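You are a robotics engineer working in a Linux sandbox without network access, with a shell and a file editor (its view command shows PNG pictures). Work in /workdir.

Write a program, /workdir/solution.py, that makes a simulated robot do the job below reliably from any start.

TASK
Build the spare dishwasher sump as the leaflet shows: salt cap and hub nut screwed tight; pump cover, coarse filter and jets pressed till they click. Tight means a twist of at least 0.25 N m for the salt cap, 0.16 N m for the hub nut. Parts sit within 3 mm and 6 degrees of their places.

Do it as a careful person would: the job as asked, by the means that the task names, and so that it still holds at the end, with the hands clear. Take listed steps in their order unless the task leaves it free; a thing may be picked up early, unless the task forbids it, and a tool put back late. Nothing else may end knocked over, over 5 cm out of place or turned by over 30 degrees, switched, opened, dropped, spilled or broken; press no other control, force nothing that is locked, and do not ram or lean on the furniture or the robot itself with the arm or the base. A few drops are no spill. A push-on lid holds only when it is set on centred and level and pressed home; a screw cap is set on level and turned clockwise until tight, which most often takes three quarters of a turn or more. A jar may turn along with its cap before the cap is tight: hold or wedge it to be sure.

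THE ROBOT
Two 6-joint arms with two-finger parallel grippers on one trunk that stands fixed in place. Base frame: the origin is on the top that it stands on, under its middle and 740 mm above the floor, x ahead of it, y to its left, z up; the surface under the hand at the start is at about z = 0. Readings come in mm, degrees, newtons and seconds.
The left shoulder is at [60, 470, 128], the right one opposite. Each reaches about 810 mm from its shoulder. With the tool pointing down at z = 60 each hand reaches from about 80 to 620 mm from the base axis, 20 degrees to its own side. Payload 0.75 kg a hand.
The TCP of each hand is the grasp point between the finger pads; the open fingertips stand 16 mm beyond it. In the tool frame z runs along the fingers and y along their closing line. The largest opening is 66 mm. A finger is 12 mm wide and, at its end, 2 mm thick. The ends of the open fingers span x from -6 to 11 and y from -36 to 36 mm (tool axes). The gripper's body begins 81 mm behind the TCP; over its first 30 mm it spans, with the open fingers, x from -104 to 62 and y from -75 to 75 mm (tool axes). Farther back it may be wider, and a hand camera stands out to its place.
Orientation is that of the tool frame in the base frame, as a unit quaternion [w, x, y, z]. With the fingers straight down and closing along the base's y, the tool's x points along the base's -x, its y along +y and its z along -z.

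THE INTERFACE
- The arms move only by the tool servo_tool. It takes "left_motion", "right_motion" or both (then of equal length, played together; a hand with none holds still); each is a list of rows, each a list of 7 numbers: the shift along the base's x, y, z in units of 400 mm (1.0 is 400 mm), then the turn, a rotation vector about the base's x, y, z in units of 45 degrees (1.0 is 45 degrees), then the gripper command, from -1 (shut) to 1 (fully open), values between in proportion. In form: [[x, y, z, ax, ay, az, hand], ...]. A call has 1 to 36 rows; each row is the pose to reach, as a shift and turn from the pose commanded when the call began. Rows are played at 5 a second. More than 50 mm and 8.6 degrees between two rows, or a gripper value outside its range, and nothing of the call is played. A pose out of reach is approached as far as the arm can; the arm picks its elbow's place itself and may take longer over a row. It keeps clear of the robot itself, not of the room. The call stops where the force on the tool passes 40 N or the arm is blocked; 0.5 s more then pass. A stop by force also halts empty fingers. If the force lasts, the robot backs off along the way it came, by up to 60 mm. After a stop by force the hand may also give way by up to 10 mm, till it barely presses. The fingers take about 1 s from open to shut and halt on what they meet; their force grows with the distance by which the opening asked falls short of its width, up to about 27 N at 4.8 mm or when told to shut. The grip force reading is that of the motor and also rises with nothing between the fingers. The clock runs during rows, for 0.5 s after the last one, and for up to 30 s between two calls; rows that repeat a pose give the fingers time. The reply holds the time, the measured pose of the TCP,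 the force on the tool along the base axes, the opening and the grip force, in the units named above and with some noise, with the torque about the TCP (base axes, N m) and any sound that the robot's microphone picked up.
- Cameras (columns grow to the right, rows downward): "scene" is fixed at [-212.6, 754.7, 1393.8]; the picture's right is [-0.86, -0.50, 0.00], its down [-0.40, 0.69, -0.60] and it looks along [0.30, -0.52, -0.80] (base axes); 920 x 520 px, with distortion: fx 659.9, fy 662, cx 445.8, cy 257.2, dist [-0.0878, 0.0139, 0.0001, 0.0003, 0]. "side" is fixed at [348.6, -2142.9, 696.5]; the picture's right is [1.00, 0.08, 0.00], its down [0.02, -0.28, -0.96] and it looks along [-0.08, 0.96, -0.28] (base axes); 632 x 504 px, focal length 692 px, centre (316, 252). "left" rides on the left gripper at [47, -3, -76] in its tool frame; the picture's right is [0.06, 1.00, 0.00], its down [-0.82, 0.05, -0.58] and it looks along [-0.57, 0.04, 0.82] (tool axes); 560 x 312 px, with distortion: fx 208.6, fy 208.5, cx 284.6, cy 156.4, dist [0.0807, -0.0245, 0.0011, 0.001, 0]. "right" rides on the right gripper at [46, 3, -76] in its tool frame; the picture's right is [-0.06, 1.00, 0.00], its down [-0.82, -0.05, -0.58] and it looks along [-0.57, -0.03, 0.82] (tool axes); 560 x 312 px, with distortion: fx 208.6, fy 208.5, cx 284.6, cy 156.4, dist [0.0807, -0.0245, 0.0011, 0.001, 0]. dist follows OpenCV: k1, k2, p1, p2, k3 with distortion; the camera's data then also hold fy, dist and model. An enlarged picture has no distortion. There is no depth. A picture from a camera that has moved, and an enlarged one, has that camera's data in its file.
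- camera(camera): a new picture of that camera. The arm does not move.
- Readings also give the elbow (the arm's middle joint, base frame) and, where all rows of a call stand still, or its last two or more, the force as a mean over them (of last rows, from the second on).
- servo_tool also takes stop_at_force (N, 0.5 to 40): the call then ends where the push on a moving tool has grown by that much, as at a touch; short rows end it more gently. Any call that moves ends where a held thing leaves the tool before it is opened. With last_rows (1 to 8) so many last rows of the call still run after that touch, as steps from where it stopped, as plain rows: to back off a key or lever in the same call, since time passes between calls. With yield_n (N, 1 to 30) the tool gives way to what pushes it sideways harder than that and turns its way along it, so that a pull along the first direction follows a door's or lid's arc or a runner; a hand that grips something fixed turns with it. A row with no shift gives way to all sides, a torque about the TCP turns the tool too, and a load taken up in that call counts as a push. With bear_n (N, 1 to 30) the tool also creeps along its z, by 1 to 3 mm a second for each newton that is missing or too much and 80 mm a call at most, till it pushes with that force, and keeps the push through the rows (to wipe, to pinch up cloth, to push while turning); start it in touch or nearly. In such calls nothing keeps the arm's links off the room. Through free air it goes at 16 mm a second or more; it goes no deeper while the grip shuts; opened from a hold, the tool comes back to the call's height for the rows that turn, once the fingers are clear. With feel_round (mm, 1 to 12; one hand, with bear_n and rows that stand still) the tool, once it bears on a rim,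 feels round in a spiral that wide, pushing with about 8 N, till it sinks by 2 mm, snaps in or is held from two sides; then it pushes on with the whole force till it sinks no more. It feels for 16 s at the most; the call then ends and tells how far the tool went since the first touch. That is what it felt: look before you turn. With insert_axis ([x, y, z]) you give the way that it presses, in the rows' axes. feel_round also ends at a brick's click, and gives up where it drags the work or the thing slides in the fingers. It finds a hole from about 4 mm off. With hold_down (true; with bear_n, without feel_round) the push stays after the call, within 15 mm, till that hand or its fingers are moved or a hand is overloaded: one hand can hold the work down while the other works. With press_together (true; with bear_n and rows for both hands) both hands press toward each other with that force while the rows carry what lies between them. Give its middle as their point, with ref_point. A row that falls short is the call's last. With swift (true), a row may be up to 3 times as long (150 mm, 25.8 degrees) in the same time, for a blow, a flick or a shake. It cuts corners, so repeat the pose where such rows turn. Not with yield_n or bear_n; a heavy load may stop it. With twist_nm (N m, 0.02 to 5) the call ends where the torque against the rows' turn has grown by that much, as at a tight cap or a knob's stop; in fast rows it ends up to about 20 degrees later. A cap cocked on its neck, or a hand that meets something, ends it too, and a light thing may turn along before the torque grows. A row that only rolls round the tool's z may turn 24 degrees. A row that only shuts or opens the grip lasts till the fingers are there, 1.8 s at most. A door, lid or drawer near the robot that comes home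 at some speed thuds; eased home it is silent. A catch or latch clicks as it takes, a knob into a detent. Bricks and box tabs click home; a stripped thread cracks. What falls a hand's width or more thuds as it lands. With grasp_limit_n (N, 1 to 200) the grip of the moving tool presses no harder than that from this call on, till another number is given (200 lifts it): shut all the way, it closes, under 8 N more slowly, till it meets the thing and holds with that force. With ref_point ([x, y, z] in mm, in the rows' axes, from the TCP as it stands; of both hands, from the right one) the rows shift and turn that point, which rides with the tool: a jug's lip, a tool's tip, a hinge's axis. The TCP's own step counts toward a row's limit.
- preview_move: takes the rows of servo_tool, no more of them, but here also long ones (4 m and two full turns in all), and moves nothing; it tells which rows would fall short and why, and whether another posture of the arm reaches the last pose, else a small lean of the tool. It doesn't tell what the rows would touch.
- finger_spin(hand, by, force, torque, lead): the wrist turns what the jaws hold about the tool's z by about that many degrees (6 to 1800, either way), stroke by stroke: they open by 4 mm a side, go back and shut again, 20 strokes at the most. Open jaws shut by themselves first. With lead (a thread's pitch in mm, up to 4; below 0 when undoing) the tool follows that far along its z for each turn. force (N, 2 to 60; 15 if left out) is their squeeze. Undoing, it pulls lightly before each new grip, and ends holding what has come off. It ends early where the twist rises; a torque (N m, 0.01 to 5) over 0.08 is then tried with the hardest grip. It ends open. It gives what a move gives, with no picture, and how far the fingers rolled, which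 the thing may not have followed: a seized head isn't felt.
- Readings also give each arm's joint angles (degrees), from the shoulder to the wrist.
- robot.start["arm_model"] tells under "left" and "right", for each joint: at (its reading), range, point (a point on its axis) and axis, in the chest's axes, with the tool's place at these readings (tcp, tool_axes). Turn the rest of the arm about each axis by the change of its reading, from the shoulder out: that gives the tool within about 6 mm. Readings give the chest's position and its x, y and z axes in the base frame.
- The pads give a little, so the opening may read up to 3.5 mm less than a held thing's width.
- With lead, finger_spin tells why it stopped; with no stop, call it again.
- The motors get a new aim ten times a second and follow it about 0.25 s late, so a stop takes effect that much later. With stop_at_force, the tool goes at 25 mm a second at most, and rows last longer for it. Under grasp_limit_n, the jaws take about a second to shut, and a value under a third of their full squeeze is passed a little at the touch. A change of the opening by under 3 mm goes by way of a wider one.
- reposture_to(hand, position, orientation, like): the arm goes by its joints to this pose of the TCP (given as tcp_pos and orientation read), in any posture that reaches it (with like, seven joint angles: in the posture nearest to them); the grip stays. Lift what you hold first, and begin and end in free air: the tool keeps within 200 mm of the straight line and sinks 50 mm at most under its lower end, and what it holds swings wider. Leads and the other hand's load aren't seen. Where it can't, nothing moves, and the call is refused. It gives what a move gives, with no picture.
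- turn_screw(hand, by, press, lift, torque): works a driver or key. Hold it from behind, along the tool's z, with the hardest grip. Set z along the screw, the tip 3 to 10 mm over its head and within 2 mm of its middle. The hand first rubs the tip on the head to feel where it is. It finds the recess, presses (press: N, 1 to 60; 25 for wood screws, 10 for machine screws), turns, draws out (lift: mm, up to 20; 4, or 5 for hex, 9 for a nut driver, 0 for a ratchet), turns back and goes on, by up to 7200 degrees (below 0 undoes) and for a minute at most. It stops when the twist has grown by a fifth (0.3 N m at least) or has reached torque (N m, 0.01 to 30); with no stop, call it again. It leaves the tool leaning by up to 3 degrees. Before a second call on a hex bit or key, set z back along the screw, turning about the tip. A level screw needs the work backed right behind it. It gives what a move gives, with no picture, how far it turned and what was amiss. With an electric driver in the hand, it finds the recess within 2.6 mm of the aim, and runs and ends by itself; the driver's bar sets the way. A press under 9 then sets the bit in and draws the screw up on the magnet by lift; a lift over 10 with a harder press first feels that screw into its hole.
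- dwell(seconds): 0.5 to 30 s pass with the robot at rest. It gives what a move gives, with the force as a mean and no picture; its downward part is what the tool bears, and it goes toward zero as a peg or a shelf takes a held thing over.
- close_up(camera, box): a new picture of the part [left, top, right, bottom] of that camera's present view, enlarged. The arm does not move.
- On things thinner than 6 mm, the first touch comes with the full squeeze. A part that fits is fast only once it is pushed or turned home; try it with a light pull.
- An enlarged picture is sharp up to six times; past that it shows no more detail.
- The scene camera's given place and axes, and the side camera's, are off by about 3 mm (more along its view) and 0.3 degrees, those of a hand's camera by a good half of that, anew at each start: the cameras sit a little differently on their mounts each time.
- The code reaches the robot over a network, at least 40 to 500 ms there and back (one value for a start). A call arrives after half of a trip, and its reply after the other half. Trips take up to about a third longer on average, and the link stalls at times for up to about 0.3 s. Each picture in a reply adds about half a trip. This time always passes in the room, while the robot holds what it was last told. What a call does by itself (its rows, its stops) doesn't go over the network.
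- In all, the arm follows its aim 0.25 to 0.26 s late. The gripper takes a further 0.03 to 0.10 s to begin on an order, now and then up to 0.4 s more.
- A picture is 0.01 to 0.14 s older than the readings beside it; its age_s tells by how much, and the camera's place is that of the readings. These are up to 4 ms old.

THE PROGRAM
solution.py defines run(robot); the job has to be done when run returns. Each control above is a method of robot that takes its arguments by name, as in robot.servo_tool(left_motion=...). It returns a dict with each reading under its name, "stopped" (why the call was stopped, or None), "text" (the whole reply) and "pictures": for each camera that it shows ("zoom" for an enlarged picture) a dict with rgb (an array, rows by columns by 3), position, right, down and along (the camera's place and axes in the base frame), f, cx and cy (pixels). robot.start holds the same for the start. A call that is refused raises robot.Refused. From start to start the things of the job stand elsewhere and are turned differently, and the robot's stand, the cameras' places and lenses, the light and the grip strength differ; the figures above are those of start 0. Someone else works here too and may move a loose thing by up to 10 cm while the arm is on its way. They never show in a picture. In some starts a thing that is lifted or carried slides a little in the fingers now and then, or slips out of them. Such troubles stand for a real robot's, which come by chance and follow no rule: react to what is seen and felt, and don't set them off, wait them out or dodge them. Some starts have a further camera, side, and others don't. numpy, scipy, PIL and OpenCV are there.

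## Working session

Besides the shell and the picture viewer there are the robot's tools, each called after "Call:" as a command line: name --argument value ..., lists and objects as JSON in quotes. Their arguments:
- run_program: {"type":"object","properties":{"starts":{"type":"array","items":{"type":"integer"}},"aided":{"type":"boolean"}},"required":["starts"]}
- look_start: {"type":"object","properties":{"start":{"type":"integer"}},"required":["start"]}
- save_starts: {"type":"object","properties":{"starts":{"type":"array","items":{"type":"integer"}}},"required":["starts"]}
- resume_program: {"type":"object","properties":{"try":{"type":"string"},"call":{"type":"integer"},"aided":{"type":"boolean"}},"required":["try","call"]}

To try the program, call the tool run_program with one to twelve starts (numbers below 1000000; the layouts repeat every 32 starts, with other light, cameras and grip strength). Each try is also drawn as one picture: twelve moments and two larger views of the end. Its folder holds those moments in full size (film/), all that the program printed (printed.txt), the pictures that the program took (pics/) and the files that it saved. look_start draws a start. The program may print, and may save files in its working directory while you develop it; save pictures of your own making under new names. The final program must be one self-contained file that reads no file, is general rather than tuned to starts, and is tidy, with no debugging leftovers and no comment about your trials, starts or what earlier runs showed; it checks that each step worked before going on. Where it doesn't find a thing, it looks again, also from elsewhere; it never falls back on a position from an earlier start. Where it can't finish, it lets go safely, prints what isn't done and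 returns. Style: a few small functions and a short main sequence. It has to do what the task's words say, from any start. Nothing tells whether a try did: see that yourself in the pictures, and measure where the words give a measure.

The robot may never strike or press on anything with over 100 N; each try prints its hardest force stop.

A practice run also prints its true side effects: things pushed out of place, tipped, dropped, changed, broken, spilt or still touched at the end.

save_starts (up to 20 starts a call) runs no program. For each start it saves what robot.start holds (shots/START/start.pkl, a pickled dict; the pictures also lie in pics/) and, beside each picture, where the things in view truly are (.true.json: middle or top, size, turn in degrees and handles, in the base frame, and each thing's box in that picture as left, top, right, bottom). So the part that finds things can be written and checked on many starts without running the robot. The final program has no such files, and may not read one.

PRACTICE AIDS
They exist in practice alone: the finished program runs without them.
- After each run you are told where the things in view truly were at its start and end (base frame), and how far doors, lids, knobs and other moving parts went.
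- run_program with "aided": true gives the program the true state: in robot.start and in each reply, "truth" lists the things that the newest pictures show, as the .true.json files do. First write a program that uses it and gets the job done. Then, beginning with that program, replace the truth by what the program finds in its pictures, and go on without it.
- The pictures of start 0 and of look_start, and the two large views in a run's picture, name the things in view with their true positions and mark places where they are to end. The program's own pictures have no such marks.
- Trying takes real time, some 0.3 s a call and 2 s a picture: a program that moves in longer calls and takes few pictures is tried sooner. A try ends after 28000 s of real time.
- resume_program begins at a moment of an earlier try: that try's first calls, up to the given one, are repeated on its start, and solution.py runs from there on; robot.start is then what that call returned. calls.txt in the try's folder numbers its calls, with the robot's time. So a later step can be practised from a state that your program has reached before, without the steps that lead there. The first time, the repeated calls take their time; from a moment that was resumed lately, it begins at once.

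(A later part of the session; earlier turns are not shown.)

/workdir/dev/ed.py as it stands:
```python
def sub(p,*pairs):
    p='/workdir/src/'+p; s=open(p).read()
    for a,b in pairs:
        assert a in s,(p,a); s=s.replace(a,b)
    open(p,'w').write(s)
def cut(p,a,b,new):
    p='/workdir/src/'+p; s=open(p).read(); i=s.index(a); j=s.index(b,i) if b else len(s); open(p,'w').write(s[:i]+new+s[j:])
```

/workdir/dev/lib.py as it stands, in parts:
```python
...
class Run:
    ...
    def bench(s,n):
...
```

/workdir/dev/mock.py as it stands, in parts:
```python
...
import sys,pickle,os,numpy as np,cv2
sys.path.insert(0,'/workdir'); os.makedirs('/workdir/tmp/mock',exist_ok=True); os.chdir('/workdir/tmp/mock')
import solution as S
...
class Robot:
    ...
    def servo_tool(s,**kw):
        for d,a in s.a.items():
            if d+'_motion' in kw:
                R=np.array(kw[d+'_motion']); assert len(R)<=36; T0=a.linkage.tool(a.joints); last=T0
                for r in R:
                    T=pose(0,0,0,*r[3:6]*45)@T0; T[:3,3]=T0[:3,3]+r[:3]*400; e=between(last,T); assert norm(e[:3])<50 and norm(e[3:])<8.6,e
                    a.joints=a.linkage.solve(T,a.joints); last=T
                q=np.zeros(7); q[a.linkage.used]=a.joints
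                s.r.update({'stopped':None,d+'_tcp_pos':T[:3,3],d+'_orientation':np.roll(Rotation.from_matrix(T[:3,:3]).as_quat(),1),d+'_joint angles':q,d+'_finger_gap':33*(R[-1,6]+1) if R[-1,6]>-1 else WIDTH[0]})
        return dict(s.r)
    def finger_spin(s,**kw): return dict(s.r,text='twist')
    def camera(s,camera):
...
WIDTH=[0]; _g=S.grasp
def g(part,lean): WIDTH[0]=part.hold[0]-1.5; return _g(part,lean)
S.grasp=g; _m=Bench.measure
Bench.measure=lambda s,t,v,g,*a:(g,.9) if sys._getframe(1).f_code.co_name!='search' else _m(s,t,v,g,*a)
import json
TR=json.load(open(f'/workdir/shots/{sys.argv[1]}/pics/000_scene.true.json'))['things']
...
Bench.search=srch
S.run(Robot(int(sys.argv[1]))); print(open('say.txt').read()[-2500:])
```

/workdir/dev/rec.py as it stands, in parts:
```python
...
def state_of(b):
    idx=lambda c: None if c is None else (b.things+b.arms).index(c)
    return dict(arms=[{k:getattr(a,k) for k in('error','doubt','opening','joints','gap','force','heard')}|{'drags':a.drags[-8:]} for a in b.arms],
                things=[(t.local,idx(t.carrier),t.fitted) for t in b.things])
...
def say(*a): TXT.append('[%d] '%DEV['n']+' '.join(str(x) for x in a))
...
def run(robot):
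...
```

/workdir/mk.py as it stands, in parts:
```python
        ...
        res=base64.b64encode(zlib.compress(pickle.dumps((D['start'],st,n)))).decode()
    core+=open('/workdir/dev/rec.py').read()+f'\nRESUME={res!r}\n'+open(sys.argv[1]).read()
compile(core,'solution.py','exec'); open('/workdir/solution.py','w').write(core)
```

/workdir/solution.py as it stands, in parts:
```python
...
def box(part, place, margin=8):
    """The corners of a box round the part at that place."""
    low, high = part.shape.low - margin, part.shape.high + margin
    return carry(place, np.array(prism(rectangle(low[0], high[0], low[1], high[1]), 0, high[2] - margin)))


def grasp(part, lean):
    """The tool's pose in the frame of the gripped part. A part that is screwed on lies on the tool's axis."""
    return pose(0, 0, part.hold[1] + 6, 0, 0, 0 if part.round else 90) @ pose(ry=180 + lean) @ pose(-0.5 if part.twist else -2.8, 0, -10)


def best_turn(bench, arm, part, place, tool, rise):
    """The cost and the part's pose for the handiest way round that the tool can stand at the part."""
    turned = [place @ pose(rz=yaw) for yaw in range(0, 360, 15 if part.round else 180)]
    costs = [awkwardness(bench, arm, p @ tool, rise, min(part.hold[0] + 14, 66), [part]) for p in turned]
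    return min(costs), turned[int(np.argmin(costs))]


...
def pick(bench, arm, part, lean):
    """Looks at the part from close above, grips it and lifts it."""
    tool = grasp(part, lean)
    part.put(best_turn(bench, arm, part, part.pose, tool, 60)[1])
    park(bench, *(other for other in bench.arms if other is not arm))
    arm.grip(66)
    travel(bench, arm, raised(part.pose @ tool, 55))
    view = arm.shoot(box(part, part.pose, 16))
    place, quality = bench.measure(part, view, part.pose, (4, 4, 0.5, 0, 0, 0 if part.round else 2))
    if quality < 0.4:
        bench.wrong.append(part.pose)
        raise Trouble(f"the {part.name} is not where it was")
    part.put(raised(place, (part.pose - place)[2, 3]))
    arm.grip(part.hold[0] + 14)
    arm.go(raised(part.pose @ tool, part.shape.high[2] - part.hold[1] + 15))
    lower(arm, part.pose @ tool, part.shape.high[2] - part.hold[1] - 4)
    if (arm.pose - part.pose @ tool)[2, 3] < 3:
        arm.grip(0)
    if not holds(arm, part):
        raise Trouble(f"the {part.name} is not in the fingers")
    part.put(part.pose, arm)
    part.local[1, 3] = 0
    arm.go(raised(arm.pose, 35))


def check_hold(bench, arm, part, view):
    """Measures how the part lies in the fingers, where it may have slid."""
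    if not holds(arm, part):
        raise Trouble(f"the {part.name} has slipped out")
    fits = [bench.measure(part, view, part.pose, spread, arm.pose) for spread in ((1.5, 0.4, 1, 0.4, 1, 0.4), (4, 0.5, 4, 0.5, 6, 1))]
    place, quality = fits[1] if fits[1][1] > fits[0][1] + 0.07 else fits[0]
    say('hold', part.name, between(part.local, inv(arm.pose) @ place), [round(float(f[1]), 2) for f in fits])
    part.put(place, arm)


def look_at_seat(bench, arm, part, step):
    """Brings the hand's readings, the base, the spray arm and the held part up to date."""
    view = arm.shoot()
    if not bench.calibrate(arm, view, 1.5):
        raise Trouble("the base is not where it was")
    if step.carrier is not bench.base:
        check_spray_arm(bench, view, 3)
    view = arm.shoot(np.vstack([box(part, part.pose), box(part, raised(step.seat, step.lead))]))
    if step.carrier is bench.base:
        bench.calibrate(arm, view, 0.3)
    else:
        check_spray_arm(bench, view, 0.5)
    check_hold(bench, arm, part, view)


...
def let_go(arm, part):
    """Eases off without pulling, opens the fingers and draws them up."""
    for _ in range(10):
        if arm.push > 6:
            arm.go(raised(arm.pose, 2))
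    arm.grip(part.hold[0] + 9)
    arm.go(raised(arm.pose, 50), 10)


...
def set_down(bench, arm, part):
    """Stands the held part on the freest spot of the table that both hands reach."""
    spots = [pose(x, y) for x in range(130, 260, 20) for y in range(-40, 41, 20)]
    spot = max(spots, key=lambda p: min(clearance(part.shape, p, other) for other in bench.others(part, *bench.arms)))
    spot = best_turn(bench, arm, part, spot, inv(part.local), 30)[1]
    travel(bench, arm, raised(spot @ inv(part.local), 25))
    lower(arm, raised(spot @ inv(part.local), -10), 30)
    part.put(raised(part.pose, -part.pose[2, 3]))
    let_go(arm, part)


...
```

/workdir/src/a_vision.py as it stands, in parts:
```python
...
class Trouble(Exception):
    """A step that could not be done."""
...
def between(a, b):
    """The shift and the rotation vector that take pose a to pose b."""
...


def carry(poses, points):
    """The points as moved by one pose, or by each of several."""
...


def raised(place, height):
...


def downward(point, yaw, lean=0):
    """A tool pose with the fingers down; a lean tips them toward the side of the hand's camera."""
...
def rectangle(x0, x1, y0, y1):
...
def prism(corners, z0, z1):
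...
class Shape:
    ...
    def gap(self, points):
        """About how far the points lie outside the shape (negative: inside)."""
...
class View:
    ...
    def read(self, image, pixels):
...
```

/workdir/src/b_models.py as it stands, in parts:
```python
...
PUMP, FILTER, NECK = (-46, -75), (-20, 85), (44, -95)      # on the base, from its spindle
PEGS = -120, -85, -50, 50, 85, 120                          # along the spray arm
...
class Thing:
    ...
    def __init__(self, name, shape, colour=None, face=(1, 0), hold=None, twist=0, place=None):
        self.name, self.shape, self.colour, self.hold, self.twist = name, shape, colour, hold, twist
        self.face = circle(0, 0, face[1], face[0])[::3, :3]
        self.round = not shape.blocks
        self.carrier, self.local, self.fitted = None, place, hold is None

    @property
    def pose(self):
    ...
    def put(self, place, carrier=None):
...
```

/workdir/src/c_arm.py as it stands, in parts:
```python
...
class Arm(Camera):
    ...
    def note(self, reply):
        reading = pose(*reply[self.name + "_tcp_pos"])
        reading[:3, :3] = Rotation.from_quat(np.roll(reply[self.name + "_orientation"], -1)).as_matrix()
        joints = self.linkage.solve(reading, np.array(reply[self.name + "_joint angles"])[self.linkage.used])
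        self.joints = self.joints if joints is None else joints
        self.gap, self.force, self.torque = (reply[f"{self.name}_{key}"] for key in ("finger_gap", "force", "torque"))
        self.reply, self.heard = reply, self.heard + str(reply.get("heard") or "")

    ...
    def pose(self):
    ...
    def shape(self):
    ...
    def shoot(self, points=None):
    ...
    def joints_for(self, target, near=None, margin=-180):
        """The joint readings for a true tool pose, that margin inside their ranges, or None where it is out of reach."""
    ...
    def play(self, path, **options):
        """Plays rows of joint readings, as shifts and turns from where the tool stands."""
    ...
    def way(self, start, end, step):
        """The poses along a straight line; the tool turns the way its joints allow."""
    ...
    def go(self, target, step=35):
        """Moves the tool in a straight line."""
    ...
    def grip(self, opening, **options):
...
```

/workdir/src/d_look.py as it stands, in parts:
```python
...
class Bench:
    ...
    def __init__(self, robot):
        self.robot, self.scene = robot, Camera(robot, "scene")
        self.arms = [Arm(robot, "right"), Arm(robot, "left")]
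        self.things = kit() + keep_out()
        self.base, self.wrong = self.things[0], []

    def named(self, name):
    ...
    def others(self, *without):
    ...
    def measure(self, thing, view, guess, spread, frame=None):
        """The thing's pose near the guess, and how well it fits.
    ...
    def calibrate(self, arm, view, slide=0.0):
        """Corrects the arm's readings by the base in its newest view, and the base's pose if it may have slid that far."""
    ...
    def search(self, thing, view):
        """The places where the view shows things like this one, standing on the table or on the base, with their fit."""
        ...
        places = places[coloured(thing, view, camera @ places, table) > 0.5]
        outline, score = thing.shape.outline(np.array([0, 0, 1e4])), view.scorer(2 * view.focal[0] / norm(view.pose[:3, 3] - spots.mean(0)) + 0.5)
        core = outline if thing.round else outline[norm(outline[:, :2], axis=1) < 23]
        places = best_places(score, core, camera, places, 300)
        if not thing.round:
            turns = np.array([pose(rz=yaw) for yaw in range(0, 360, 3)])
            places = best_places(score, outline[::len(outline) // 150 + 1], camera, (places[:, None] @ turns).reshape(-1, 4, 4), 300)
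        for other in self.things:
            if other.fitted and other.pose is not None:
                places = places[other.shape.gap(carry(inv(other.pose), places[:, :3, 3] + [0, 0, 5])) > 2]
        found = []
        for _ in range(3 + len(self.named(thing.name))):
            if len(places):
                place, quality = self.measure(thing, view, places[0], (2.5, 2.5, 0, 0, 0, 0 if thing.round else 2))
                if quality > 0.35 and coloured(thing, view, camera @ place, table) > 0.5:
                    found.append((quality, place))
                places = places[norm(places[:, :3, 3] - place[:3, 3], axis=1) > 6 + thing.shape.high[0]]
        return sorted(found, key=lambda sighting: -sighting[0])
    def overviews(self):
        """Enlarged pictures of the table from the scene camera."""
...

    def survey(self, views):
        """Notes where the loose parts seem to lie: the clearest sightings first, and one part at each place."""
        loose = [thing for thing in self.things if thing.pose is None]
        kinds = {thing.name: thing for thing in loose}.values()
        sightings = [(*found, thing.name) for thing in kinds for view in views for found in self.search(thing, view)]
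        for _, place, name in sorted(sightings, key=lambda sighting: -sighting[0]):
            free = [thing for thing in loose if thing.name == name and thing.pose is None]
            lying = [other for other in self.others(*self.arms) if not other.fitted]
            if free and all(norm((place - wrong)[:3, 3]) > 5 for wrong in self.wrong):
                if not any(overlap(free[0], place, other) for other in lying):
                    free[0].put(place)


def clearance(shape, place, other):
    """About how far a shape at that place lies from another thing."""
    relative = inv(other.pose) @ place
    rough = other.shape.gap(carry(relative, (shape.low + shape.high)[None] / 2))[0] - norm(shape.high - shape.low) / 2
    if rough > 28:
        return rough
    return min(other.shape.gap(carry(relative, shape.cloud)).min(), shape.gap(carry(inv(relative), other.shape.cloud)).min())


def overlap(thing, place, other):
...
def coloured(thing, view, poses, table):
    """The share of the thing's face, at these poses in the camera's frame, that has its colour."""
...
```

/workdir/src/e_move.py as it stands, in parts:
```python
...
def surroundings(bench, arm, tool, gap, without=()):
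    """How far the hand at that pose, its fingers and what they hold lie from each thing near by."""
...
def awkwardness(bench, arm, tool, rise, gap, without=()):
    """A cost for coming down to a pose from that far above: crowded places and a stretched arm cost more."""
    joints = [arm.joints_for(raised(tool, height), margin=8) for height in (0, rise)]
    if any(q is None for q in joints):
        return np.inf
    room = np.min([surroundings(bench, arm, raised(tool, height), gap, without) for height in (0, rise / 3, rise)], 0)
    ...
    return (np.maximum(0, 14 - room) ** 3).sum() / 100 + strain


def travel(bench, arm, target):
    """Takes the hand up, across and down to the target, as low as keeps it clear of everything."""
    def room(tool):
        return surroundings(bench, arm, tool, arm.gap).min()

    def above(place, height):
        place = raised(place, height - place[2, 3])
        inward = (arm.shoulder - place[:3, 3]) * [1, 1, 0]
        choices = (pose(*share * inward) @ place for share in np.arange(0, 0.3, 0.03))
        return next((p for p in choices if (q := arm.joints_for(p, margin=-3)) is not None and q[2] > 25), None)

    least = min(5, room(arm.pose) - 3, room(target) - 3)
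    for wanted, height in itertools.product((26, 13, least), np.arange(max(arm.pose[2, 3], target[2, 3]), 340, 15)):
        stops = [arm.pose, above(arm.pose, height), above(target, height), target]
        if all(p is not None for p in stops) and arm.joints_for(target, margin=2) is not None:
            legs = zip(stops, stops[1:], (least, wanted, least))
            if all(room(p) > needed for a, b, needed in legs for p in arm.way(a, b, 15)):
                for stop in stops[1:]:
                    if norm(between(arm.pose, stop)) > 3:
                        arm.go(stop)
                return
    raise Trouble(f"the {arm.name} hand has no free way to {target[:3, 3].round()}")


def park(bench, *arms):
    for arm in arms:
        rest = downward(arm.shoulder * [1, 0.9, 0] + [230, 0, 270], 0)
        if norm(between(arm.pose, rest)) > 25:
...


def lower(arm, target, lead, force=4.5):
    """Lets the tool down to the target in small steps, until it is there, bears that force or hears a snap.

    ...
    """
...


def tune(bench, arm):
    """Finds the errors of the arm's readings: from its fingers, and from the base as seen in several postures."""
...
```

```bash
cd /workdir && cp -r src tmp/src_ctx4a && python - <<'E'
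import sys; sys.path.insert(0,'dev')
from ed import *
# ---- models
sub('b_models.py',("""        self.carrier, self.local, self.fitted = None, place, hold is None
""","""        self.carrier, self.local, self.fitted = None, place, hold is None
        self.sureness, self.misses = 0, []
"""))
# ---- arm
sub('c_arm.py',("""        self.gap, self.force, self.torque = (reply[f"{self.name}_{key}"] for key in ("finger_gap", "force", "torque"))
""","""        self.gap, self.force = reply[self.name + "_finger_gap"], reply[self.name + "_force"]
        self.twist = -reading[:3, 2] @ reply[self.name + "_torque"]
"""))
# ---- look
cut('d_look.py','    def survey(self, views):','def clearance(','''    def survey(self, views):
        """Notes where the missing parts seem to lie: the clearest sightings first, and one part at each place."""
        kinds = {thing.name: thing for thing in self.things if thing.pose is None}.values()
        sightings = [(quality - 0.25 * sum(norm((place - miss)[:3, 3]) < 8 for miss in thing.misses), place, thing.name)
                     for thing in kinds for view in views for quality, place in self.search(thing, view)]
        for quality, place, name in sorted(sightings, key=lambda sighting: -sighting[0]):
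            for thing in [thing for thing in self.named(name) if thing.pose is None][:1]:
                rivals = [other for other in self.others(*self.arms) if not other.fitted and overlap(thing, place, other)]
                if quality > max([0.35] + [9 if other.name == name else other.sureness + 0.05 for other in rivals]):
                    for other in rivals:
                        other.put(None)
                    thing.put(place)
                    thing.sureness = quality


''')
sub('d_look.py',("self.base, self.wrong = self.things[0], []","self.base, self.spray = self.things[:2]"),
("            if other.fitted and other.pose is not None:","            if other.fitted and thing not in (other, other.carrier) and other.pose is not None:"),
("""                places = places[other.shape.gap(carry(inv(other.pose), places[:, :3, 3] + [0, 0, 5])) > 2]""",
 """                places = places[other.shape.gap(carry(inv(other.pose), places[:, :3, 3] + [0, 0, 5])) > 0]"""))
# ---- move
cut('e_move.py','def travel(','def park(','''def travel(bench, arm, target):
    """Takes the hand up, across and down to the target, as low as keeps it clear of everything."""
    def room(tool):
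        return surroundings(bench, arm, tool, arm.gap).min()

    def above(place, height, detour=0):
        place = pose(detour * (300 - place[0, 3]), 0, height - place[2, 3]) @ place
        inward = (arm.shoulder - place[:3, 3]) * [1, 1, 0]
        choices = (pose(*share * inward) @ place for share in np.arange(0, 0.3, 0.03))
        return next((p for p in choices if (q := arm.joints_for(p, margin=-3)) is not None and q[2] > 25), None)

    least = min(5, room(arm.pose) - 3, room(target) - 3)
    heights = np.arange(max(arm.pose[2, 3], target[2, 3]), 340, 15) if arm.joints_for(target, margin=2) is not None else []
    for wanted, detour, height in itertools.product((26, 13, least), (0, 0.7), heights):
        stops = [arm.pose, above(arm.pose, height), above(arm.pose, height, detour),
                 above(target, height, detour), above(target, height), target]
        if all(p is not None for p in stops):
            legs = zip(stops, stops[1:], (least, least, wanted, least, least))
            if all(room(p) > needed for a, b, needed in legs for p in arm.way(a, b, 15)):
                for before, stop in zip(stops, stops[1:]):
                    if norm(between(before, stop)) > 3:
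                        arm.go(stop)
                return
    raise Trouble(f"the {arm.name} hand has no free way to {target[:3, 3].round()}")


''')
cut('e_move.py','def lower(','def tune(','''def lower(arm, target, lead, slack=0.6, force=4.5):
    """Lets the tool down to the target in small steps, until it is there, bears that force or hears a snap.

    It is lined up to within the slack until it is lead mm above the target, and then left to follow what guides it.
    """
    arm.heard = ""
    for call in range(70):
        height = (arm.pose - target)[2, 3]
        if height < 0.8 or "snap" in arm.heard:
            break
        lined_up = norm(between(arm.pose, target) * [1, 1, 0, 0.5, 0.5, 0.3]) < slack or call > 16
        if height > lead:
            arm.go(raised(target, max(0, height - np.clip((height - lead - 1) / 3, 2.5 if lined_up else 0, 12))))
        else:
            arm.go(raised(arm.pose, -min(height, 7 if 22 < height < lead - 8 else 3)))
        if arm.push > force and height - (arm.pose - target)[2, 3] < 1.5:
            break


''')
open('src/e_move.py','a').write('''

def find_base(bench):
    """Finds the base from the scene camera. Once parts are on it, it is taken to lie the same way round as before."""
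    base, before = bench.base, bench.base.pose
    for _ in range(3):
        park(bench, *bench.arms)
        views = bench.overviews()
        for _, place in sorted((found for view in views for found in bench.search(base, view)), key=lambda found: -found[0]):
            if before is None or norm(between(before, place)[3:]) < 90:
                base.put(place)
                return views
    raise Trouble("the base was not found")


def find(bench, part):
    """Looks for a part from the scene camera, then all over the table from the hands."""
    near = part.misses[-1][:3, 3] if part.misses else np.array([300, -100, 0])
    park(bench, *bench.arms)
    if part.misses:
        bench.survey([bench.scene.shoot(near + np.array(prism(rectangle(-120, 120, -120, 120), 0, 20)))])
    spots = np.array(list(itertools.product((150, 300, 450), range(-380, 300, 150), [0])))
    for spot in sorted(spots, key=lambda spot: norm(spot - near)):
        if part.pose is not None:
            return
        arm, idle = bench.arms[::1 if spot[1] < 0 else -1]
        out = (spot - arm.shoulder) * [1, 1, 0]
        tool = downward(arm.shoulder * [1, 1, 0] + out * np.clip(norm(out), 230, 390) / norm(out) + [0, 0, 250],
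                        np.degrees(np.arctan2(out[1], out[0])), np.degrees(np.arctan2(np.clip(norm(out), 230, 390) - norm(out), 330)))
        park(bench, idle)
        travel(bench, arm, tool)
        bench.survey([arm.shoot(spot + np.array(prism(rectangle(-100, 100, -100, 100), 0, 20)))])
    if part.pose is None:
        raise Trouble(f"the {part.name} was not found")
''')
E
cat > src/f_hand.py <<'E'


# ---------------------------------------------------------------- picking a part up

def box(part, place, margin=8):
    """The corners of a box round the part at that place."""
    low, high = part.shape.low - margin, part.shape.high + margin
    return carry(place, np.array(prism(rectangle(low[0], high[0], low[1], high[1]), 0, high[2] - margin)))


def grasp(part, lean=0):
    """The tool's pose in the frame of the gripped part. A part that is screwed on lies on the tool's axis."""
    return pose(0, 0, part.hold[1] + 6, 0, 0, 0 if part.round else 90) @ pose(ry=180 + lean) @ pose(0 if part.twist else -2.8, 0, -10)


def best_turn(bench, arm, part, place, tool, rise):
    """The cost and the part's pose for the handiest way round that the tool can stand at the part."""
    turned = [place @ pose(rz=yaw) for yaw in range(0, 360, 15 if part.round else 180)]
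    costs = [awkwardness(bench, arm, p @ tool, rise, min(part.hold[0] + 14, 66), [part]) for p in turned]
    return min(costs), turned[int(np.argmin(costs))]


def plan(bench, part, seat, rise):
    """The cost, the arm and the lean for taking the part to a seat in one go."""
    options = []
    for lean in 0, 12, 24, -12, -24:
        for arm in bench.arms:
            cost = best_turn(bench, arm, part, part.pose, grasp(part, lean), 60)[0]
            if cost < np.inf:
                options.append((cost + best_turn(bench, arm, part, seat, grasp(part, lean), rise)[0] + abs(lean) / 3, arm, lean))
        if options and min(option[0] for option in options) < 30:
            break
    return min(options, key=lambda option: option[0], default=(np.inf, None, 0))


def holds(arm, part):
    return arm.opening == 0 and abs(arm.gap - part.hold[0] + 1.3) < 2.5


def grip_part(arm, part):
    """Shuts the fingers on the part, which then rides on the hand."""
    arm.grip(0, grasp_limit_n=200)
    if not holds(arm, part):
        raise Trouble(f"the {part.name} is not in the fingers")
    part.put(part.pose, arm)
    part.local[1, 3] = 0


def pick(bench, arm, part, lean):
    """Looks at the part from close above, comes down on it and grips it."""
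    tool = grasp(part, lean)
    part.put(best_turn(bench, arm, part, part.pose, tool, 60)[1], part.carrier)
    park(bench, *(other for other in bench.arms if other is not arm))
    arm.grip(66)
    travel(bench, arm, raised(part.pose @ tool, 55))
    view = arm.shoot(box(part, part.pose, 16))
    place, quality = bench.measure(part, view, part.pose, (4, 4, 0.5, 0, 0, 0 if part.round else 2))
    colour = coloured(part, view, inv(view.pose) @ place, np.median(view.rgb, (0, 1)))
    say('look', part.name, between(part.pose, place), round(quality, 2), colour)
    if quality < 0.4 or colour < 0.4:
        lose(part)
        raise Trouble(f"the {part.name} is not where it was")
    part.put(raised(place, (part.pose - place)[2, 3]), part.carrier)
    over = part.shape.high[2] - part.hold[1]
    arm.grip(part.hold[0] + 14)
    arm.go(raised(part.pose @ tool, over + 15))
    lower(arm, part.pose @ tool, over - 4, 0.8 if part.twist else 1.2)
    if (arm.pose - part.pose @ tool)[2, 3] > 3:
        raise Trouble(f"the fingers did not get down to the {part.name}")
    grip_part(arm, part)


def lose(part):
    """Forgets the part's place; the search for it will begin there."""
    part.misses.append(raised(part.pose, -part.pose[2, 3]))
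    part.put(None)


def let_go(arm, part):
    """Eases off without pulling, opens the fingers and draws them up."""
    for _ in range(10):
        if arm.push > 7:
            arm.go(raised(arm.pose, 2))
    arm.grip(part.hold[0] + 9)
    arm.go(raised(arm.pose, 50), 10)


def set_down(bench, arm, part):
    """Stands the held part on the freest spot of the table that both hands reach."""
    spots = [pose(x, y) for x in (175, 195, 215) for y in range(-80, 81, 20)]
    spot = max(spots, key=lambda p: min(50, *(clearance(part.shape, p, other) for other in bench.others(part, *bench.arms))) - abs(p[1, 3]) / 8)
    target = best_turn(bench, arm, part, spot, inv(part.local), 30)[1] @ inv(part.local)
    travel(bench, arm, raised(target, 25))
    check_hold(bench, arm, part, arm.shoot(box(part, part.pose)))
    lower(arm, pose(*spot[:2, 3], -10, rz=between(spot, part.pose)[5]) @ inv(part.local), 22, 3)
    part.put(pose(*part.pose[:2, 3], rz=between(spot, part.pose)[5]))
    let_go(arm, part)


def fetch(bench, step):
    """Returns an arm that holds the part and can take it to its seat. If need be, the other arm passes it on."""
    part = step.part
    for _ in range(3):
        if part.carrier in bench.arms:
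            if best_turn(bench, part.carrier, part, step.seat, inv(part.local), step.rise)[0] < 400:
                return part.carrier
            set_down(bench, part.carrier, part)
        if part.pose is None:
            find(bench, part)
        cost, arm, lean = plan(bench, part, step.seat, step.rise)
        if cost > 300:
            cost, arm, lean = plan(bench, part, pose(195, 0), 30)
        if cost == np.inf:
            break
        say('PLAN', part.name, round(cost, 1), arm.name, lean)
        pick(bench, arm, part, lean)
        arm.go(raised(arm.pose, 35))
    raise Trouble(f"no hand can take the {part.name} to its seat")


# ---------------------------------------------------------------- fitting a part

def check_hold(bench, arm, part, view):
    """Measures how the part lies in the fingers, where it may have slid."""
    if not holds(arm, part):
        raise Trouble(f"the {part.name} has slipped out")
    fits = [bench.measure(part, view, part.pose, spread, arm.pose) for spread in ((1.5, 0.4, 1, 0.4, 1, 0.4), (4, 0.5, 4, 0.5, 6, 1))]
    place, quality = fits[1] if fits[1][1] > fits[0][1] + 0.07 else fits[0]
    say('hold', part.name, arm.gap, between(part.local, inv(arm.pose) @ place), [round(float(f[1]), 2) for f in fits])
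    part.put(place, arm)


def check_spray_arm(bench, view, turn):
    """Measures the spray arm on its spindle, where it may have turned that far."""
    place, quality = bench.measure(bench.spray, view, bench.spray.pose, (0.5, 0.5, 0.5, 0.2, 0.2, turn))
    say('spray', between(bench.base.pose, place), round(quality, 2))
    if quality > 0.35:
        bench.spray.put(place, bench.base)


def look_at_seat(bench, arm, step):
    """Brings the hand's readings, the base, the spray arm and the held part up to date."""
    part, view = step.part, arm.shoot()
    if not bench.calibrate(arm, view, 1.5) and not bench.calibrate(arm, view, 6):
        find_base(bench)
        raise Trouble("the base was not where it had been")
    if step.carrier is bench.spray:
        check_spray_arm(bench, view, 3)
    view = arm.shoot(np.vstack([box(part, part.pose), box(part, raised(step.seat, step.lead))]))
    if step.carrier is bench.spray:
        check_spray_arm(bench, view, 0.5)
    else:
        bench.calibrate(arm, view, 0.3)
    check_hold(bench, arm, part, view)


def insert(bench, arm, step):
    """Brings the held part over its seat, lines it up by sight and lets it down until it sits, or has clicked."""
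    def height():
        return (part.pose - step.seat)[2, 3]

    part = step.part
    turn = inv(step.seat) @ best_turn(bench, arm, part, step.seat, inv(part.local), step.rise)[1]
    travel(bench, arm, raised(step.seat @ turn @ inv(part.local), step.rise))
    look_at_seat(bench, arm, step)
    below = raised(step.seat @ turn @ inv(part.local), -6)
    lower(arm, below, step.lead + 6)
    if height() > max(step.lead - 3, 3):
        say('RIM', part.name, between(step.seat @ turn, part.pose), arm.push)
        arm.play([arm.joints] * 2, bear_n=8, feel_round=4)
        say('felt', between(step.seat @ turn, part.pose), arm.push, arm.reply['text'][-300:])
        if height() < step.lead - 2 and "snap" not in arm.heard:
            lower(arm, below, 99)
    if step.clicks and "snap" not in arm.heard and height() < 5:
        lower(arm, below, 99, force=22)
    say('seated', part.name, between(step.seat @ turn, part.pose), round(arm.push, 1), arm.heard)
    if not holds(arm, part) or not ("snap" in arm.heard if step.clicks else height() < (step.lead - 2.5 if part.twist else 3)):
        raise Trouble(f"the {part.name} did not go home")


def roll(arm, angle, sink=0, **options):
    """Turns the tool clockwise about its own axis."""
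    shares = np.linspace(0, 1, int(angle / 7) + 2)[1:]
    arm.play([arm.joints_for(raised(arm.pose @ pose(rz=share * angle), -share * sink)) for share in shares], **options)
    say('roll', round(angle, 1), round(arm.joints[5], 1), round(arm.twist, 3), arm.force, arm.pose[:3, 3], arm.gap, arm.heard)


def regrip(bench, arm, step):
    """Lets go of a part on its thread, turns the hand back and grips the part again, right on its axis."""
    part = step.part
    part.put(raised(step.seat, (part.pose - step.seat)[2, 3]), bench.base)
    arm.grip(part.hold[0] + 12)
    turn = min(range(0, 360, 10), key=lambda yaw: abs(arm.joints_for(part.pose @ pose(rz=yaw) @ grasp(part))[5] + 155))
    arm.go(part.pose @ pose(rz=turn) @ grasp(part))
    view = arm.shoot()
    bench.calibrate(arm, view, 1.5)
    place, quality = bench.measure(part, view, part.pose, (0.4, 0.4, 2, 0.3, 0.3, 0))
    part.put(raised(step.seat, max(0, (place - step.seat)[2, 3])) @ pose(rz=turn), bench.base)
    for _ in range(5):
        if norm(between(arm.pose, part.pose @ grasp(part)) * [1, 1, 0.25, 0.5, 0.5, 0.1]) > 0.7:
            arm.go(part.pose @ grasp(part))
    say('regrip', between(part.pose @ grasp(part), arm.pose), 'height', round((place - step.seat)[2, 3], 1), round(quality, 2))
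    grip_part(arm, part)


def screw(bench, arm, step):
    """Turns the part clockwise until it withstands well over its twist.

    The long strokes are made with a light grip, which slips before the thread is harmed; the last degrees are made one by one.
    """
    part, degrees = step.part, 0
    for _ in range(120):
        if arm.joints[5] > (160 if degrees else 135) or norm(part.local[:2, 3]) > 2 or norm(part.local[:2, 2]) > 0.05:
            regrip(bench, arm, step)
        if degrees:
            roll(arm, 1, grasp_limit_n=200)
            degrees -= arm.twist < 0.7 * part.twist
            if arm.twist > 1.45 * part.twist + 0.04:
                return
        else:
            angle = min(160, 158 - arm.joints[5])
            roll(arm, angle, angle / 144 + (arm.push < 2), grasp_limit_n=10, twist_nm=0.13)
            degrees = 12 if arm.reply["stopped"] or arm.twist > 0.16 else 0
        if "crack" in arm.heard:
            break
    raise Trouble(f"the {part.name} does not get tight")


def confirm(bench, arm, step):
    """Checks by sight that the part sits in its seat."""
    part = step.part
    view = arm.shoot(box(part, part.pose))
    place, quality = bench.measure(part, view, part.pose, (0.7, 0.7, 3, 2, 2, 0 if part.round else 2))
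    miss = between(part.pose, place)
    say('check', part.name, miss, round(quality, 2), arm.heard)
    if quality < 0.35 or miss[2] > 3.5 or norm(miss[3:5]) > 6 or "pop" in arm.heard:
        part.put(raised(part.pose, max(0, miss[2])), step.carrier)
        raise Trouble(f"the {part.name} does not sit right")


def straighten(bench):
    """Turns the spray arm back along the base, if it has swung round."""
    arm, spray = bench.arms[0], bench.spray
    for _ in range(3):
        tool = best_turn(bench, arm, spray, spray.pose, grasp(spray), 60)[1] @ grasp(spray)
        travel(bench, arm, raised(tool, 70))
        view = arm.shoot()
        bench.calibrate(arm, view, 1.5)
        check_spray_arm(bench, view, 5)
        if abs((between(bench.base.pose, spray.pose)[5] + 90) % 180 - 90) < 3:
            return
        pick(bench, arm, spray, 0)
        for _ in range(2):
            swing = (between(bench.base.pose, spray.pose)[5] + 90) % 180 - 90
            arm.play([arm.joints_for(arm.pose @ pose(rz=a)) for a in np.linspace(0, swing, 16)[1:]])
        spray.put(spray.pose, bench.base)
        let_go(arm, spray)
    raise Trouble("the spray arm does not lie along the base")
E
cat > src/y_steps.py <<'E'


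# ---------------------------------------------------------------- the job

class Step:
    """A part's seat on its carrier. On its way down the part first meets its guide lead mm above it."""

    def __init__(self, part, carrier, place, lead, clicks=False):
        self.part, self.carrier, self.place, self.lead, self.clicks = part, carrier, pose(*place), lead, clicks
        self.rise = lead + 22 if any(place[:2]) else 154 - place[2]

    @property
    def seat(self):
        return self.carrier.pose @ self.place


def leaflet(bench):
    """The steps in their order."""
    steps = [Step(bench.named(name)[0], bench.base, *rest) for name, *rest in (
        ("pump impeller", (*PUMP, 10), 20), ("pump cover", (*PUMP, 32), 8, True), ("fine filter", (*FILTER, 10), 30),
        ("flat sieve", (*FILTER, 40), 20), ("coarse filter", (*FILTER, 14), 46, True), ("salt seal", (*NECK, 40), 22),
        ("salt cap", (*NECK, 48), 14), ("thrust ring", (0, 0, 82), 37), ("spray arm", (0, 0, 91), 28),
        ("hub washer", (0, 0, 108), 11), ("hub nut", (0, 0, 116), 16))]
    orange, blue = bench.named("orange jet"), bench.named("blue jet")
    return steps + [Step(jet, bench.spray, (0, y, 14), 10, True) for jet, y in zip([orange[0], *blue, orange[1]], PEGS)]


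def prepare(bench):
    """Finds the base and the parts, and the errors of both arms."""
    bench.survey(find_base(bench))
    for arm in reversed(bench.arms):
        tune(bench, arm)
        park(bench, arm)
    for zone in bench.named("zone"):
        zone.put(pose(*np.mean([arm.error[:2] for arm in bench.arms], 0)))
    for part in bench.things:
        if part.pose is None:
            say('MISSING', part.name)
            find(bench, part)


def install(bench, step):
    """Fits one part and checks it."""
    part = step.part
    if part.twist and part.carrier is bench.base:
        arm = bench.arms[0]
        pick(bench, arm, part, 0)
    else:
        arm = fetch(bench, step)
        insert(bench, arm, step)
    try:
        if part.twist:
            screw(bench, arm, step)
    finally:
        part.put(step.seat @ pose(rz=0 if part.round else 180 * round(between(step.seat, part.pose)[5] / 180)), step.carrier)
        let_go(arm, part)
    confirm(bench, arm, step)
    part.fitted = True


def recover(bench, part, afresh):
    """After a mishap, takes the hands up. A part that is still held is kept, or stood on the table to be gripped afresh."""
    for arm in bench.arms:
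        if part.carrier is arm and not holds(arm, part):
            lose(part)
        if part.carrier is not arm and arm.opening == 0:
            arm.grip(part.hold[0] + 9)
        if arm.pose[2, 3] < 200:
            arm.go(raised(arm.pose, 45), 10)
        if part.carrier is arm and afresh:
            set_down(bench, arm, part)


def persist(bench, step):
    """Does a step, with new attempts after mishaps."""
    for attempt in range(7):
        try:
            if attempt:
                recover(bench, step.part, afresh=attempt % 2 == 0)
            return install(bench, step)
        except (Trouble, bench.robot.Refused) as trouble:
            print(f"Trying again: {trouble}.")
            say('TROUBLE', trouble)
    recover(bench, step.part, afresh=True)
    raise Trouble(f"the {step.part.name} could not be fitted")


def build(bench):
    steps = leaflet(bench)
    try:
        if not bench.arms[0].error.any():
            prepare(bench)
        for step in steps:
            if not step.part.fitted:
                persist(bench, step)
        straighten(bench)
    except (Trouble, bench.robot.Refused) as trouble:
        print(f"Stopped: {trouble}. Not fitted: {', '.join(step.part.name for step in steps if not step.part.fitted) or 'nothing'}.")
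        say('GAVE UP', trouble)
    park(bench, *bench.arms)
E
echo 'def test(b): build(b)' > tests/full.py
python - <<'E'
p='/workdir/dev/mock.py'; s=open(p).read()
s=s.replace("""        return dict(s.r)
    def finger_spin""","""        r=dict(s.r); st=[f.name for f in traceback.extract_stack()]
        if 'insert' in st and 'lower' in st:
            fr=sys._getframe()
            while fr.f_code.co_name!='insert': fr=fr.f_back
            step=fr.f_locals['step']; d=fr.f_locals['arm'].name
            if (step.part.pose-step.seat)[2,3]<(11 if step.part.twist else 3):
                r['heard']='snap'
        if 'roll' in st:
            CNT[0]+=1
            if CNT[0]%9>5: r['right_torque']=[0,0,.3 if CNT[0]%9<8 else .6]
        return r
    def finger_spin""").replace("import json","import json,traceback; CNT=[0]").replace("S.run(Robot","S.coloured=lambda *a:1\nS.run(Robot")
open(p,'w').write(s)
p='/workdir/dev/rec.py'; s=open(p).read()
s=s.replace("'force','heard')}","'force','heard','twist')}")
open(p,'w').write(s)
E
python mk.py tests/full.py && time python dev/mock.py 12 >/dev/null; grep -v -e hold -e check -e look -e spray -e roll tmp/mock/say.txt | tail -62
```

```text
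[33] PLAN pump impeller 28.5 right 0
[67] seated pump impeller [-0.   -0.   -1.28 -0.   -0.   -0.  ] 0.0 snap
[70] PLAN pump cover 10.2 right 0
[101] seated pump cover [-0.   -0.   -1.28 -0.   -0.   -0.  ] 0.0 snap
[104] PLAN fine filter 5.5 left 0
[143] seated fine filter [-0.    0.   -1.28 -0.    0.    0.  ] 0.0 snap
[146] PLAN flat sieve 10.8 left 0
[181] seated flat sieve [-0.    0.   -1.28 -0.    0.    0.  ] 0.0 snap
[184] PLAN coarse filter 11.1 left 0
[226] seated coarse filter [-0.    0.   -2.28  0.   -0.   -0.  ] 0.0 snap
[229] PLAN salt seal 17.6 right 0
[265] seated salt seal [-0.   -0.   -2.28  0.    0.    0.  ] 0.0 snap
[268] PLAN salt cap 6.4 right 0
[299] seated salt cap [-0.   -0.    7.72  0.    0.    0.  ] 0.0 snap
[303] Traceback (most recent call last):
  File "/workdir/solution.py", line 1142, in run
    try: test(b)
         ~~~~^^^
  File "/workdir/solution.py", line 1149, in test
    def test(b): build(b)
                 ~~~~~^^^
  File "/workdir/solution.py", line 1089, in build
    persist(bench, step)
    ~~~~~~~^^^^^^^^^^^^^
  File "/workdir/solution.py", line 1074, in persist
    return install(bench, step)
  File "/workdir/solution.py", line 1047, in install
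    screw(bench, arm, step)
    ~~~~~^^^^^^^^^^^^^^^^^^
  File "/workdir/solution.py", line 950, in screw
    regrip(bench, arm, step)
    ~~~~~~^^^^^^^^^^^^^^^^^^
  File "/workdir/solution.py", line 929, in regrip
    turn = min(range(0, 360, 10), key=lambda yaw: abs(arm.joints_for(part.pose @ pose(rz=yaw) @ grasp(part))[5] + 155))
  File "/workdir/solution.py", line 929, in <lambda>
    turn = min(range(0, 360, 10), key=lambda yaw: abs(arm.joints_for(part.pose @ pose(rz=yaw) @ grasp(part))[5] + 155))
                                                                                                ~~~~~^^^^^^
TypeError: g() missing 1 required positional argument: 'lean'

real	0m26.982s
user	0m26.971s
sys	0m0.104s
```

```bash
cd /workdir && sed -i 's/def g(part,lean):/def g(part,lean=0):/' dev/mock.py && python - <<'E'
import sys; sys.path.insert(0,'dev')
from ed import *
sub('f_hand.py',("""    turn = min(range(0, 360, 10), key=lambda yaw: abs(arm.joints_for(part.pose @ pose(rz=yaw) @ grasp(part))[5] + 155))
""","""    turn = between(part.pose, arm.tool(np.r_[arm.joints[:5], -155]) @ inv(grasp(part)))[5]
"""))
cut('f_hand.py','def insert(','def roll(','''def insert(bench, arm, step):
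    """Brings the held part over its seat, lines it up by sight and lets it down until it sits, or has clicked."""
    def entered():
        return (part.pose - step.seat)[2, 3] < step.lead - 2.5

    def home():
        return "snap" in arm.heard if step.clicks else entered() if part.twist else (part.pose - step.seat)[2, 3] < 2.5

    part = step.part
    turn = inv(step.seat) @ best_turn(bench, arm, part, step.seat, inv(part.local), step.rise)[1]
    travel(bench, arm, raised(step.seat @ turn @ inv(part.local), step.rise))
    look_at_seat(bench, arm, step)
    below = raised(step.seat @ turn @ inv(part.local), -6)
    lower(arm, below, step.lead + 6)
    if not home() and not entered():
        say('RIM', part.name, between(step.seat @ turn, part.pose), arm.push)
        arm.play([arm.joints] * 2, bear_n=8, feel_round=4)
        say('felt', between(step.seat @ turn, part.pose), arm.push, arm.reply['text'][-300:])
    if not home() and entered():
        say('HARDER', part.name, between(step.seat @ turn, part.pose), arm.push)
        lower(arm, below, 99, force=22 if step.clicks else 10)
    say('seated', part.name, between(step.seat @ turn, part.pose), round(arm.push, 1), arm.heard)
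    if not home() or not holds(arm, part):
        raise Trouble(f"the {part.name} did not go home")


''')
E
python mk.py tests/full.py && time python dev/mock.py 12 >/dev/null; grep -v -e hold -e check -e look -e spray -e roll -e seated tmp/mock/say.txt | tail -32
```

```text
[33] PLAN pump impeller 28.5 right 0
[70] PLAN pump cover 10.2 right 0
[104] PLAN fine filter 5.5 left 0
[146] PLAN flat sieve 10.8 left 0
[184] PLAN coarse filter 11.1 left 0
[229] PLAN salt seal 17.6 right 0
[268] PLAN salt cap 6.4 right 0
[304] regrip [ 0. -0.  0. -0.  0. -0.] height 5.6 0.9
[311] regrip [ 0. -0.  0. -0.  0. -0.] height 1.5 0.9
[318] regrip [ 0.   -0.   -2.72 -0.    0.   -0.  ] height -2.7 0.9
[325] PLAN thrust ring 2.4 right 0
[409] PLAN hub washer 19.9 right 0
[444] PLAN hub nut 20.5 left 24
[481] TROUBLE the left hand cannot reach [347. -94. 145.]
[481] TROUBLE the left hand cannot reach [344. -91. 239.]
[481] TROUBLE the left hand cannot reach [344. -91. 239.]
[481] TROUBLE the left hand cannot reach [344. -91. 239.]
[481] TROUBLE the left hand cannot reach [344. -91. 239.]
[481] TROUBLE the left hand cannot reach [344. -91. 239.]
[481] TROUBLE the left hand cannot reach [344. -91. 239.]
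[481] GAVE UP the left hand cannot reach [344. -91. 239.]
real	0m47.208s
user	0m47.294s
sys	0m0.104s
```

```bash
cd /workdir && python - <<'E'
import sys; sys.path.insert(0,'dev')
from ed import *
cut('e_move.py','def travel(','def park(','''def handy(arm, tool):
    """Whether the arm reaches the pose without being stretched out."""
    joints = arm.joints_for(tool, margin=-3)
    return joints is not None and joints[2] > 25


def above(arm, place, height, detour=0):
    """The place at another height, drawn toward the table's middle by the detour and toward the shoulder as needed."""
    place = pose(detour * (300 - place[0, 3]), 0, height - place[2, 3]) @ place
    inward = (arm.shoulder - place[:3, 3]) * [1, 1, 0]
    choices = (pose(*share * inward) @ place for share in np.arange(0, 0.3, 0.02))
    return next((choice for choice in choices if handy(arm, choice)), place)


def lift(arm, rise, step=35):
    arm.go(above(arm, arm.pose, arm.pose[2, 3] + rise), step)


def travel(bench, arm, target):
    """Takes the hand up, across and down to the target, as low as keeps it clear of everything."""
    def room(tool):
        return surroundings(bench, arm, tool, arm.gap).min()

    least = min(5, room(arm.pose) - 3, room(target) - 3)
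    heights = np.arange(max(arm.pose[2, 3], target[2, 3]), 340, 15) if arm.joints_for(target, margin=2) is not None else []
    for wanted, detour, height in itertools.product((26, 13, least), (0, 0.7), heights):
        stops = [arm.pose, above(arm, arm.pose, height), above(arm, arm.pose, height, detour),
                 above(arm, target, height, detour), above(arm, target, height), target]
        legs = zip(stops, stops[1:], (least, least, wanted, least, least))
        if all(handy(arm, p) for p in stops[1:-1]) and all(room(p) > gap for a, b, gap in legs for p in arm.way(a, b, 15)):
            for before, stop in zip(stops, stops[1:]):
                if norm(between(before, stop)) > 3:
                    arm.go(stop)
            return
    raise Trouble(f"the {arm.name} hand has no free way to {target[:3, 3].round()}")


''')
cut('f_hand.py','def plan(','def holds(','''def seat_cost(bench, arm, part, seat, tool, rise):
    """The cost of bringing the part to a seat. A part that is screwed on must also be in reach with the tool upright."""
    return max(best_turn(bench, arm, part, seat, way, rise)[0] for way in ([tool, grasp(part)] if part.twist else [tool]))


def plan(bench, part, seat, rise):
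    """The cost, the arm and the lean for taking the part to a seat in one go."""
    options = []
    for lean in 0, 12, 24, -12, -24:
        for arm in bench.arms:
            cost = best_turn(bench, arm, part, part.pose, grasp(part, lean), 60)[0] + abs(lean) / (1 if part.twist else 3)
            if cost < np.inf:
                options.append((cost + seat_cost(bench, arm, part, seat, grasp(part, lean), rise), arm, lean))
        if options and min(option[0] for option in options) < 30:
            break
    return min(options, key=lambda option: option[0], default=(np.inf, None, 0))


''')
sub('f_hand.py',("if best_turn(bench, part.carrier, part, step.seat, inv(part.local), step.rise)[0] < 400:","if seat_cost(bench, part.carrier, part, step.seat, inv(part.local), step.rise) < 400:"),
("    arm.go(raised(arm.pose, 50), 10)","    lift(arm, 50, 10)"),("        arm.go(raised(arm.pose, 35))","        lift(arm, 35)"))
sub('y_steps.py',("            arm.go(raised(arm.pose, 45), 10)","            lift(arm, 45, 10)"))
E
python mk.py tests/full.py && time python dev/mock.py 12 >/dev/null; grep -v -e hold -e check -e look -e '] spray' -e roll -e seated tmp/mock/say.txt | tail -32
```

```text
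[33] PLAN pump impeller 28.5 right 0
[70] PLAN pump cover 10.2 right 0
[104] PLAN fine filter 5.5 left 0
[146] PLAN flat sieve 10.8 left 0
[184] PLAN coarse filter 11.1 left 0
[229] PLAN salt seal 17.6 right 0
[268] PLAN salt cap 6.4 right 0
[304] regrip [ 0. -0.  0. -0.  0. -0.] height 5.6 0.9
[311] regrip [ 0. -0.  0. -0.  0. -0.] height 1.5 0.9
[318] regrip [ 0.   -0.   -2.72 -0.    0.   -0.  ] height -2.7 0.9
[325] PLAN thrust ring 2.4 right 0
[365] PLAN spray arm 1.0 right 0
[409] PLAN hub washer 19.9 right 0
[444] PLAN hub nut 246.1 right -24
[478] regrip [ 0.  0.  0.  0. -0.  0.] height 6.7 0.9
[485] regrip [ 0. -0. -0. -0.  0. -0.] height 2.5 0.9
[492] regrip [ 0.   -0.   -1.63 -0.    0.   -0.  ] height -1.6 0.9
[500] regrip [-0. -0. -0.  0.  0. -0.] height -4.2 0.9
[506] PLAN orange jet 7.3 right 0
[540] PLAN blue jet 7.7 right 0
[574] PLAN blue jet 8.7 right 0
[608] PLAN blue jet 9.4 right 0
[642] PLAN blue jet 11.8 right 0
[677] PLAN orange jet 15.3 right 12
real	1m31.438s
user	1m31.488s
sys	0m0.100s
```

```bash
cd /workdir && python - <<'E'
import sys; sys.path.insert(0,'dev')
from ed import *
sub('f_hand.py',("""        if cost > 300:
            cost, arm, lean = plan(bench, part, pose(195, 0), 30)
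""","""        if cost > 80 and (relay := plan(bench, part, pose(195, 0), 30))[0] + 70 < cost:
            cost, arm, lean = relay
"""),("step.rise) < 400:","step.rise) < 200:"))
sub('e_move.py',("    if any(q is None for q in joints):","    if any(q is None or q[2] < 18 for q in joints):"))
E
python mk.py tests/full.py && sed -i "s#os.makedirs('/workdir/tmp/mock',exist_ok=True); os.chdir('/workdir/tmp/mock')#W='/workdir/tmp/mock/'+sys.argv[1]; os.makedirs(W,exist_ok=True); os.chdir(W)#; s#^S.coloured=#S.DEV['draw']=False; S.coloured=#" dev/mock.py && rm -rf tmp/mock && export OMP_NUM_THREADS=1 OPENBLAS_NUM_THREADS=1 && time (for s in 18 24 12 7; do echo $s; done | xargs -P2 -I{} sh -c 'python dev/mock.py {} > tmp/mock_{}.txt 2>&1'); for s in 18 24 12 7; do echo == $s; grep -e PLAN -e TROU -e GAVE -e Error -e MISS tmp/mock/$s/say.txt | sed 's/PLAN //; s/^\[[0-9]*\] //' | tr '\n' ';'; grep calls tmp/mock_$s.txt; done
```

```text
== 18
pump impeller 28.5 right 0;pump cover 14.6 right 0;fine filter 5.2 left 0;flat sieve 10.8 left 0;coarse filter 6.5 left 0;salt seal 17.7 right 0;salt cap 19.6 right 12;thrust ring 7.8 right 0;spray arm 0.6 right 0;hub washer 18.7 right 0;hub nut 0.2 left 0;hub nut 1.3 right 0;orange jet 7.3 right 0;blue jet 10.4 right 0;blue jet 7.6 right 0;blue jet 8.2 right 0;blue jet 12.7 right 0;orange jet 15.4 right 12;calls 754 cpu 82
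== 24
pump impeller 28.6 right 0;pump cover 17.2 right 0;fine filter 5.9 left 0;flat sieve 10.9 left 0;coarse filter 12.4 left 0;salt seal 17.8 right 0;salt cap 5.6 right 0;thrust ring 2.4 right 0;spray arm 0.7 right 0;hub washer 26.3 right 0;hub nut 0.1 left 0;hub nut 1.3 right 0;orange jet 7.9 right 0;blue jet 7.6 right 0;blue jet 12.7 right 0;blue jet 9.9 right 0;blue jet 15.1 right 0;orange jet 15.6 right 12;calls 756 cpu 82
== 12
pump impeller 28.5 right 0;pump cover 10.2 right 0;fine filter 5.5 left 0;flat sieve 10.8 left 0;coarse filter 11.1 left 0;salt seal 17.6 right 0;salt cap 6.4 right 0;thrust ring 2.4 right 0;spray arm 1.0 right 0;hub washer 19.9 right 0;hub nut 0.3 left 0;hub nut 1.3 right 0;orange jet 7.3 right 0;blue jet 7.7 right 0;blue jet 8.7 right 0;blue jet 9.4 right 0;blue jet 11.8 right 0;orange jet 15.3 right 12;calls 754 cpu 78
== 7
pump impeller 28.4 right 0;pump cover 16.5 right 0;fine filter 7.5 left 0;flat sieve 12.3 left 0;coarse filter 19.1 left 0;salt seal 18.0 right 0;salt cap 19.8 right 0;thrust ring 2.3 right 0;spray arm 0.6 right 0;hub washer 27.5 right 0;hub nut 14.1 left 0;hub nut 1.3 right 0;orange jet 7.4 right 0;blue jet 7.8 right 0;blue jet 21.5 right 12;blue jet 10.6 right 0;blue jet 14.7 right 0;orange jet 15.5 right 12;calls 754 cpu 80
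real	2m43.128s
user	5m22.368s
sys	0m0.355s
```

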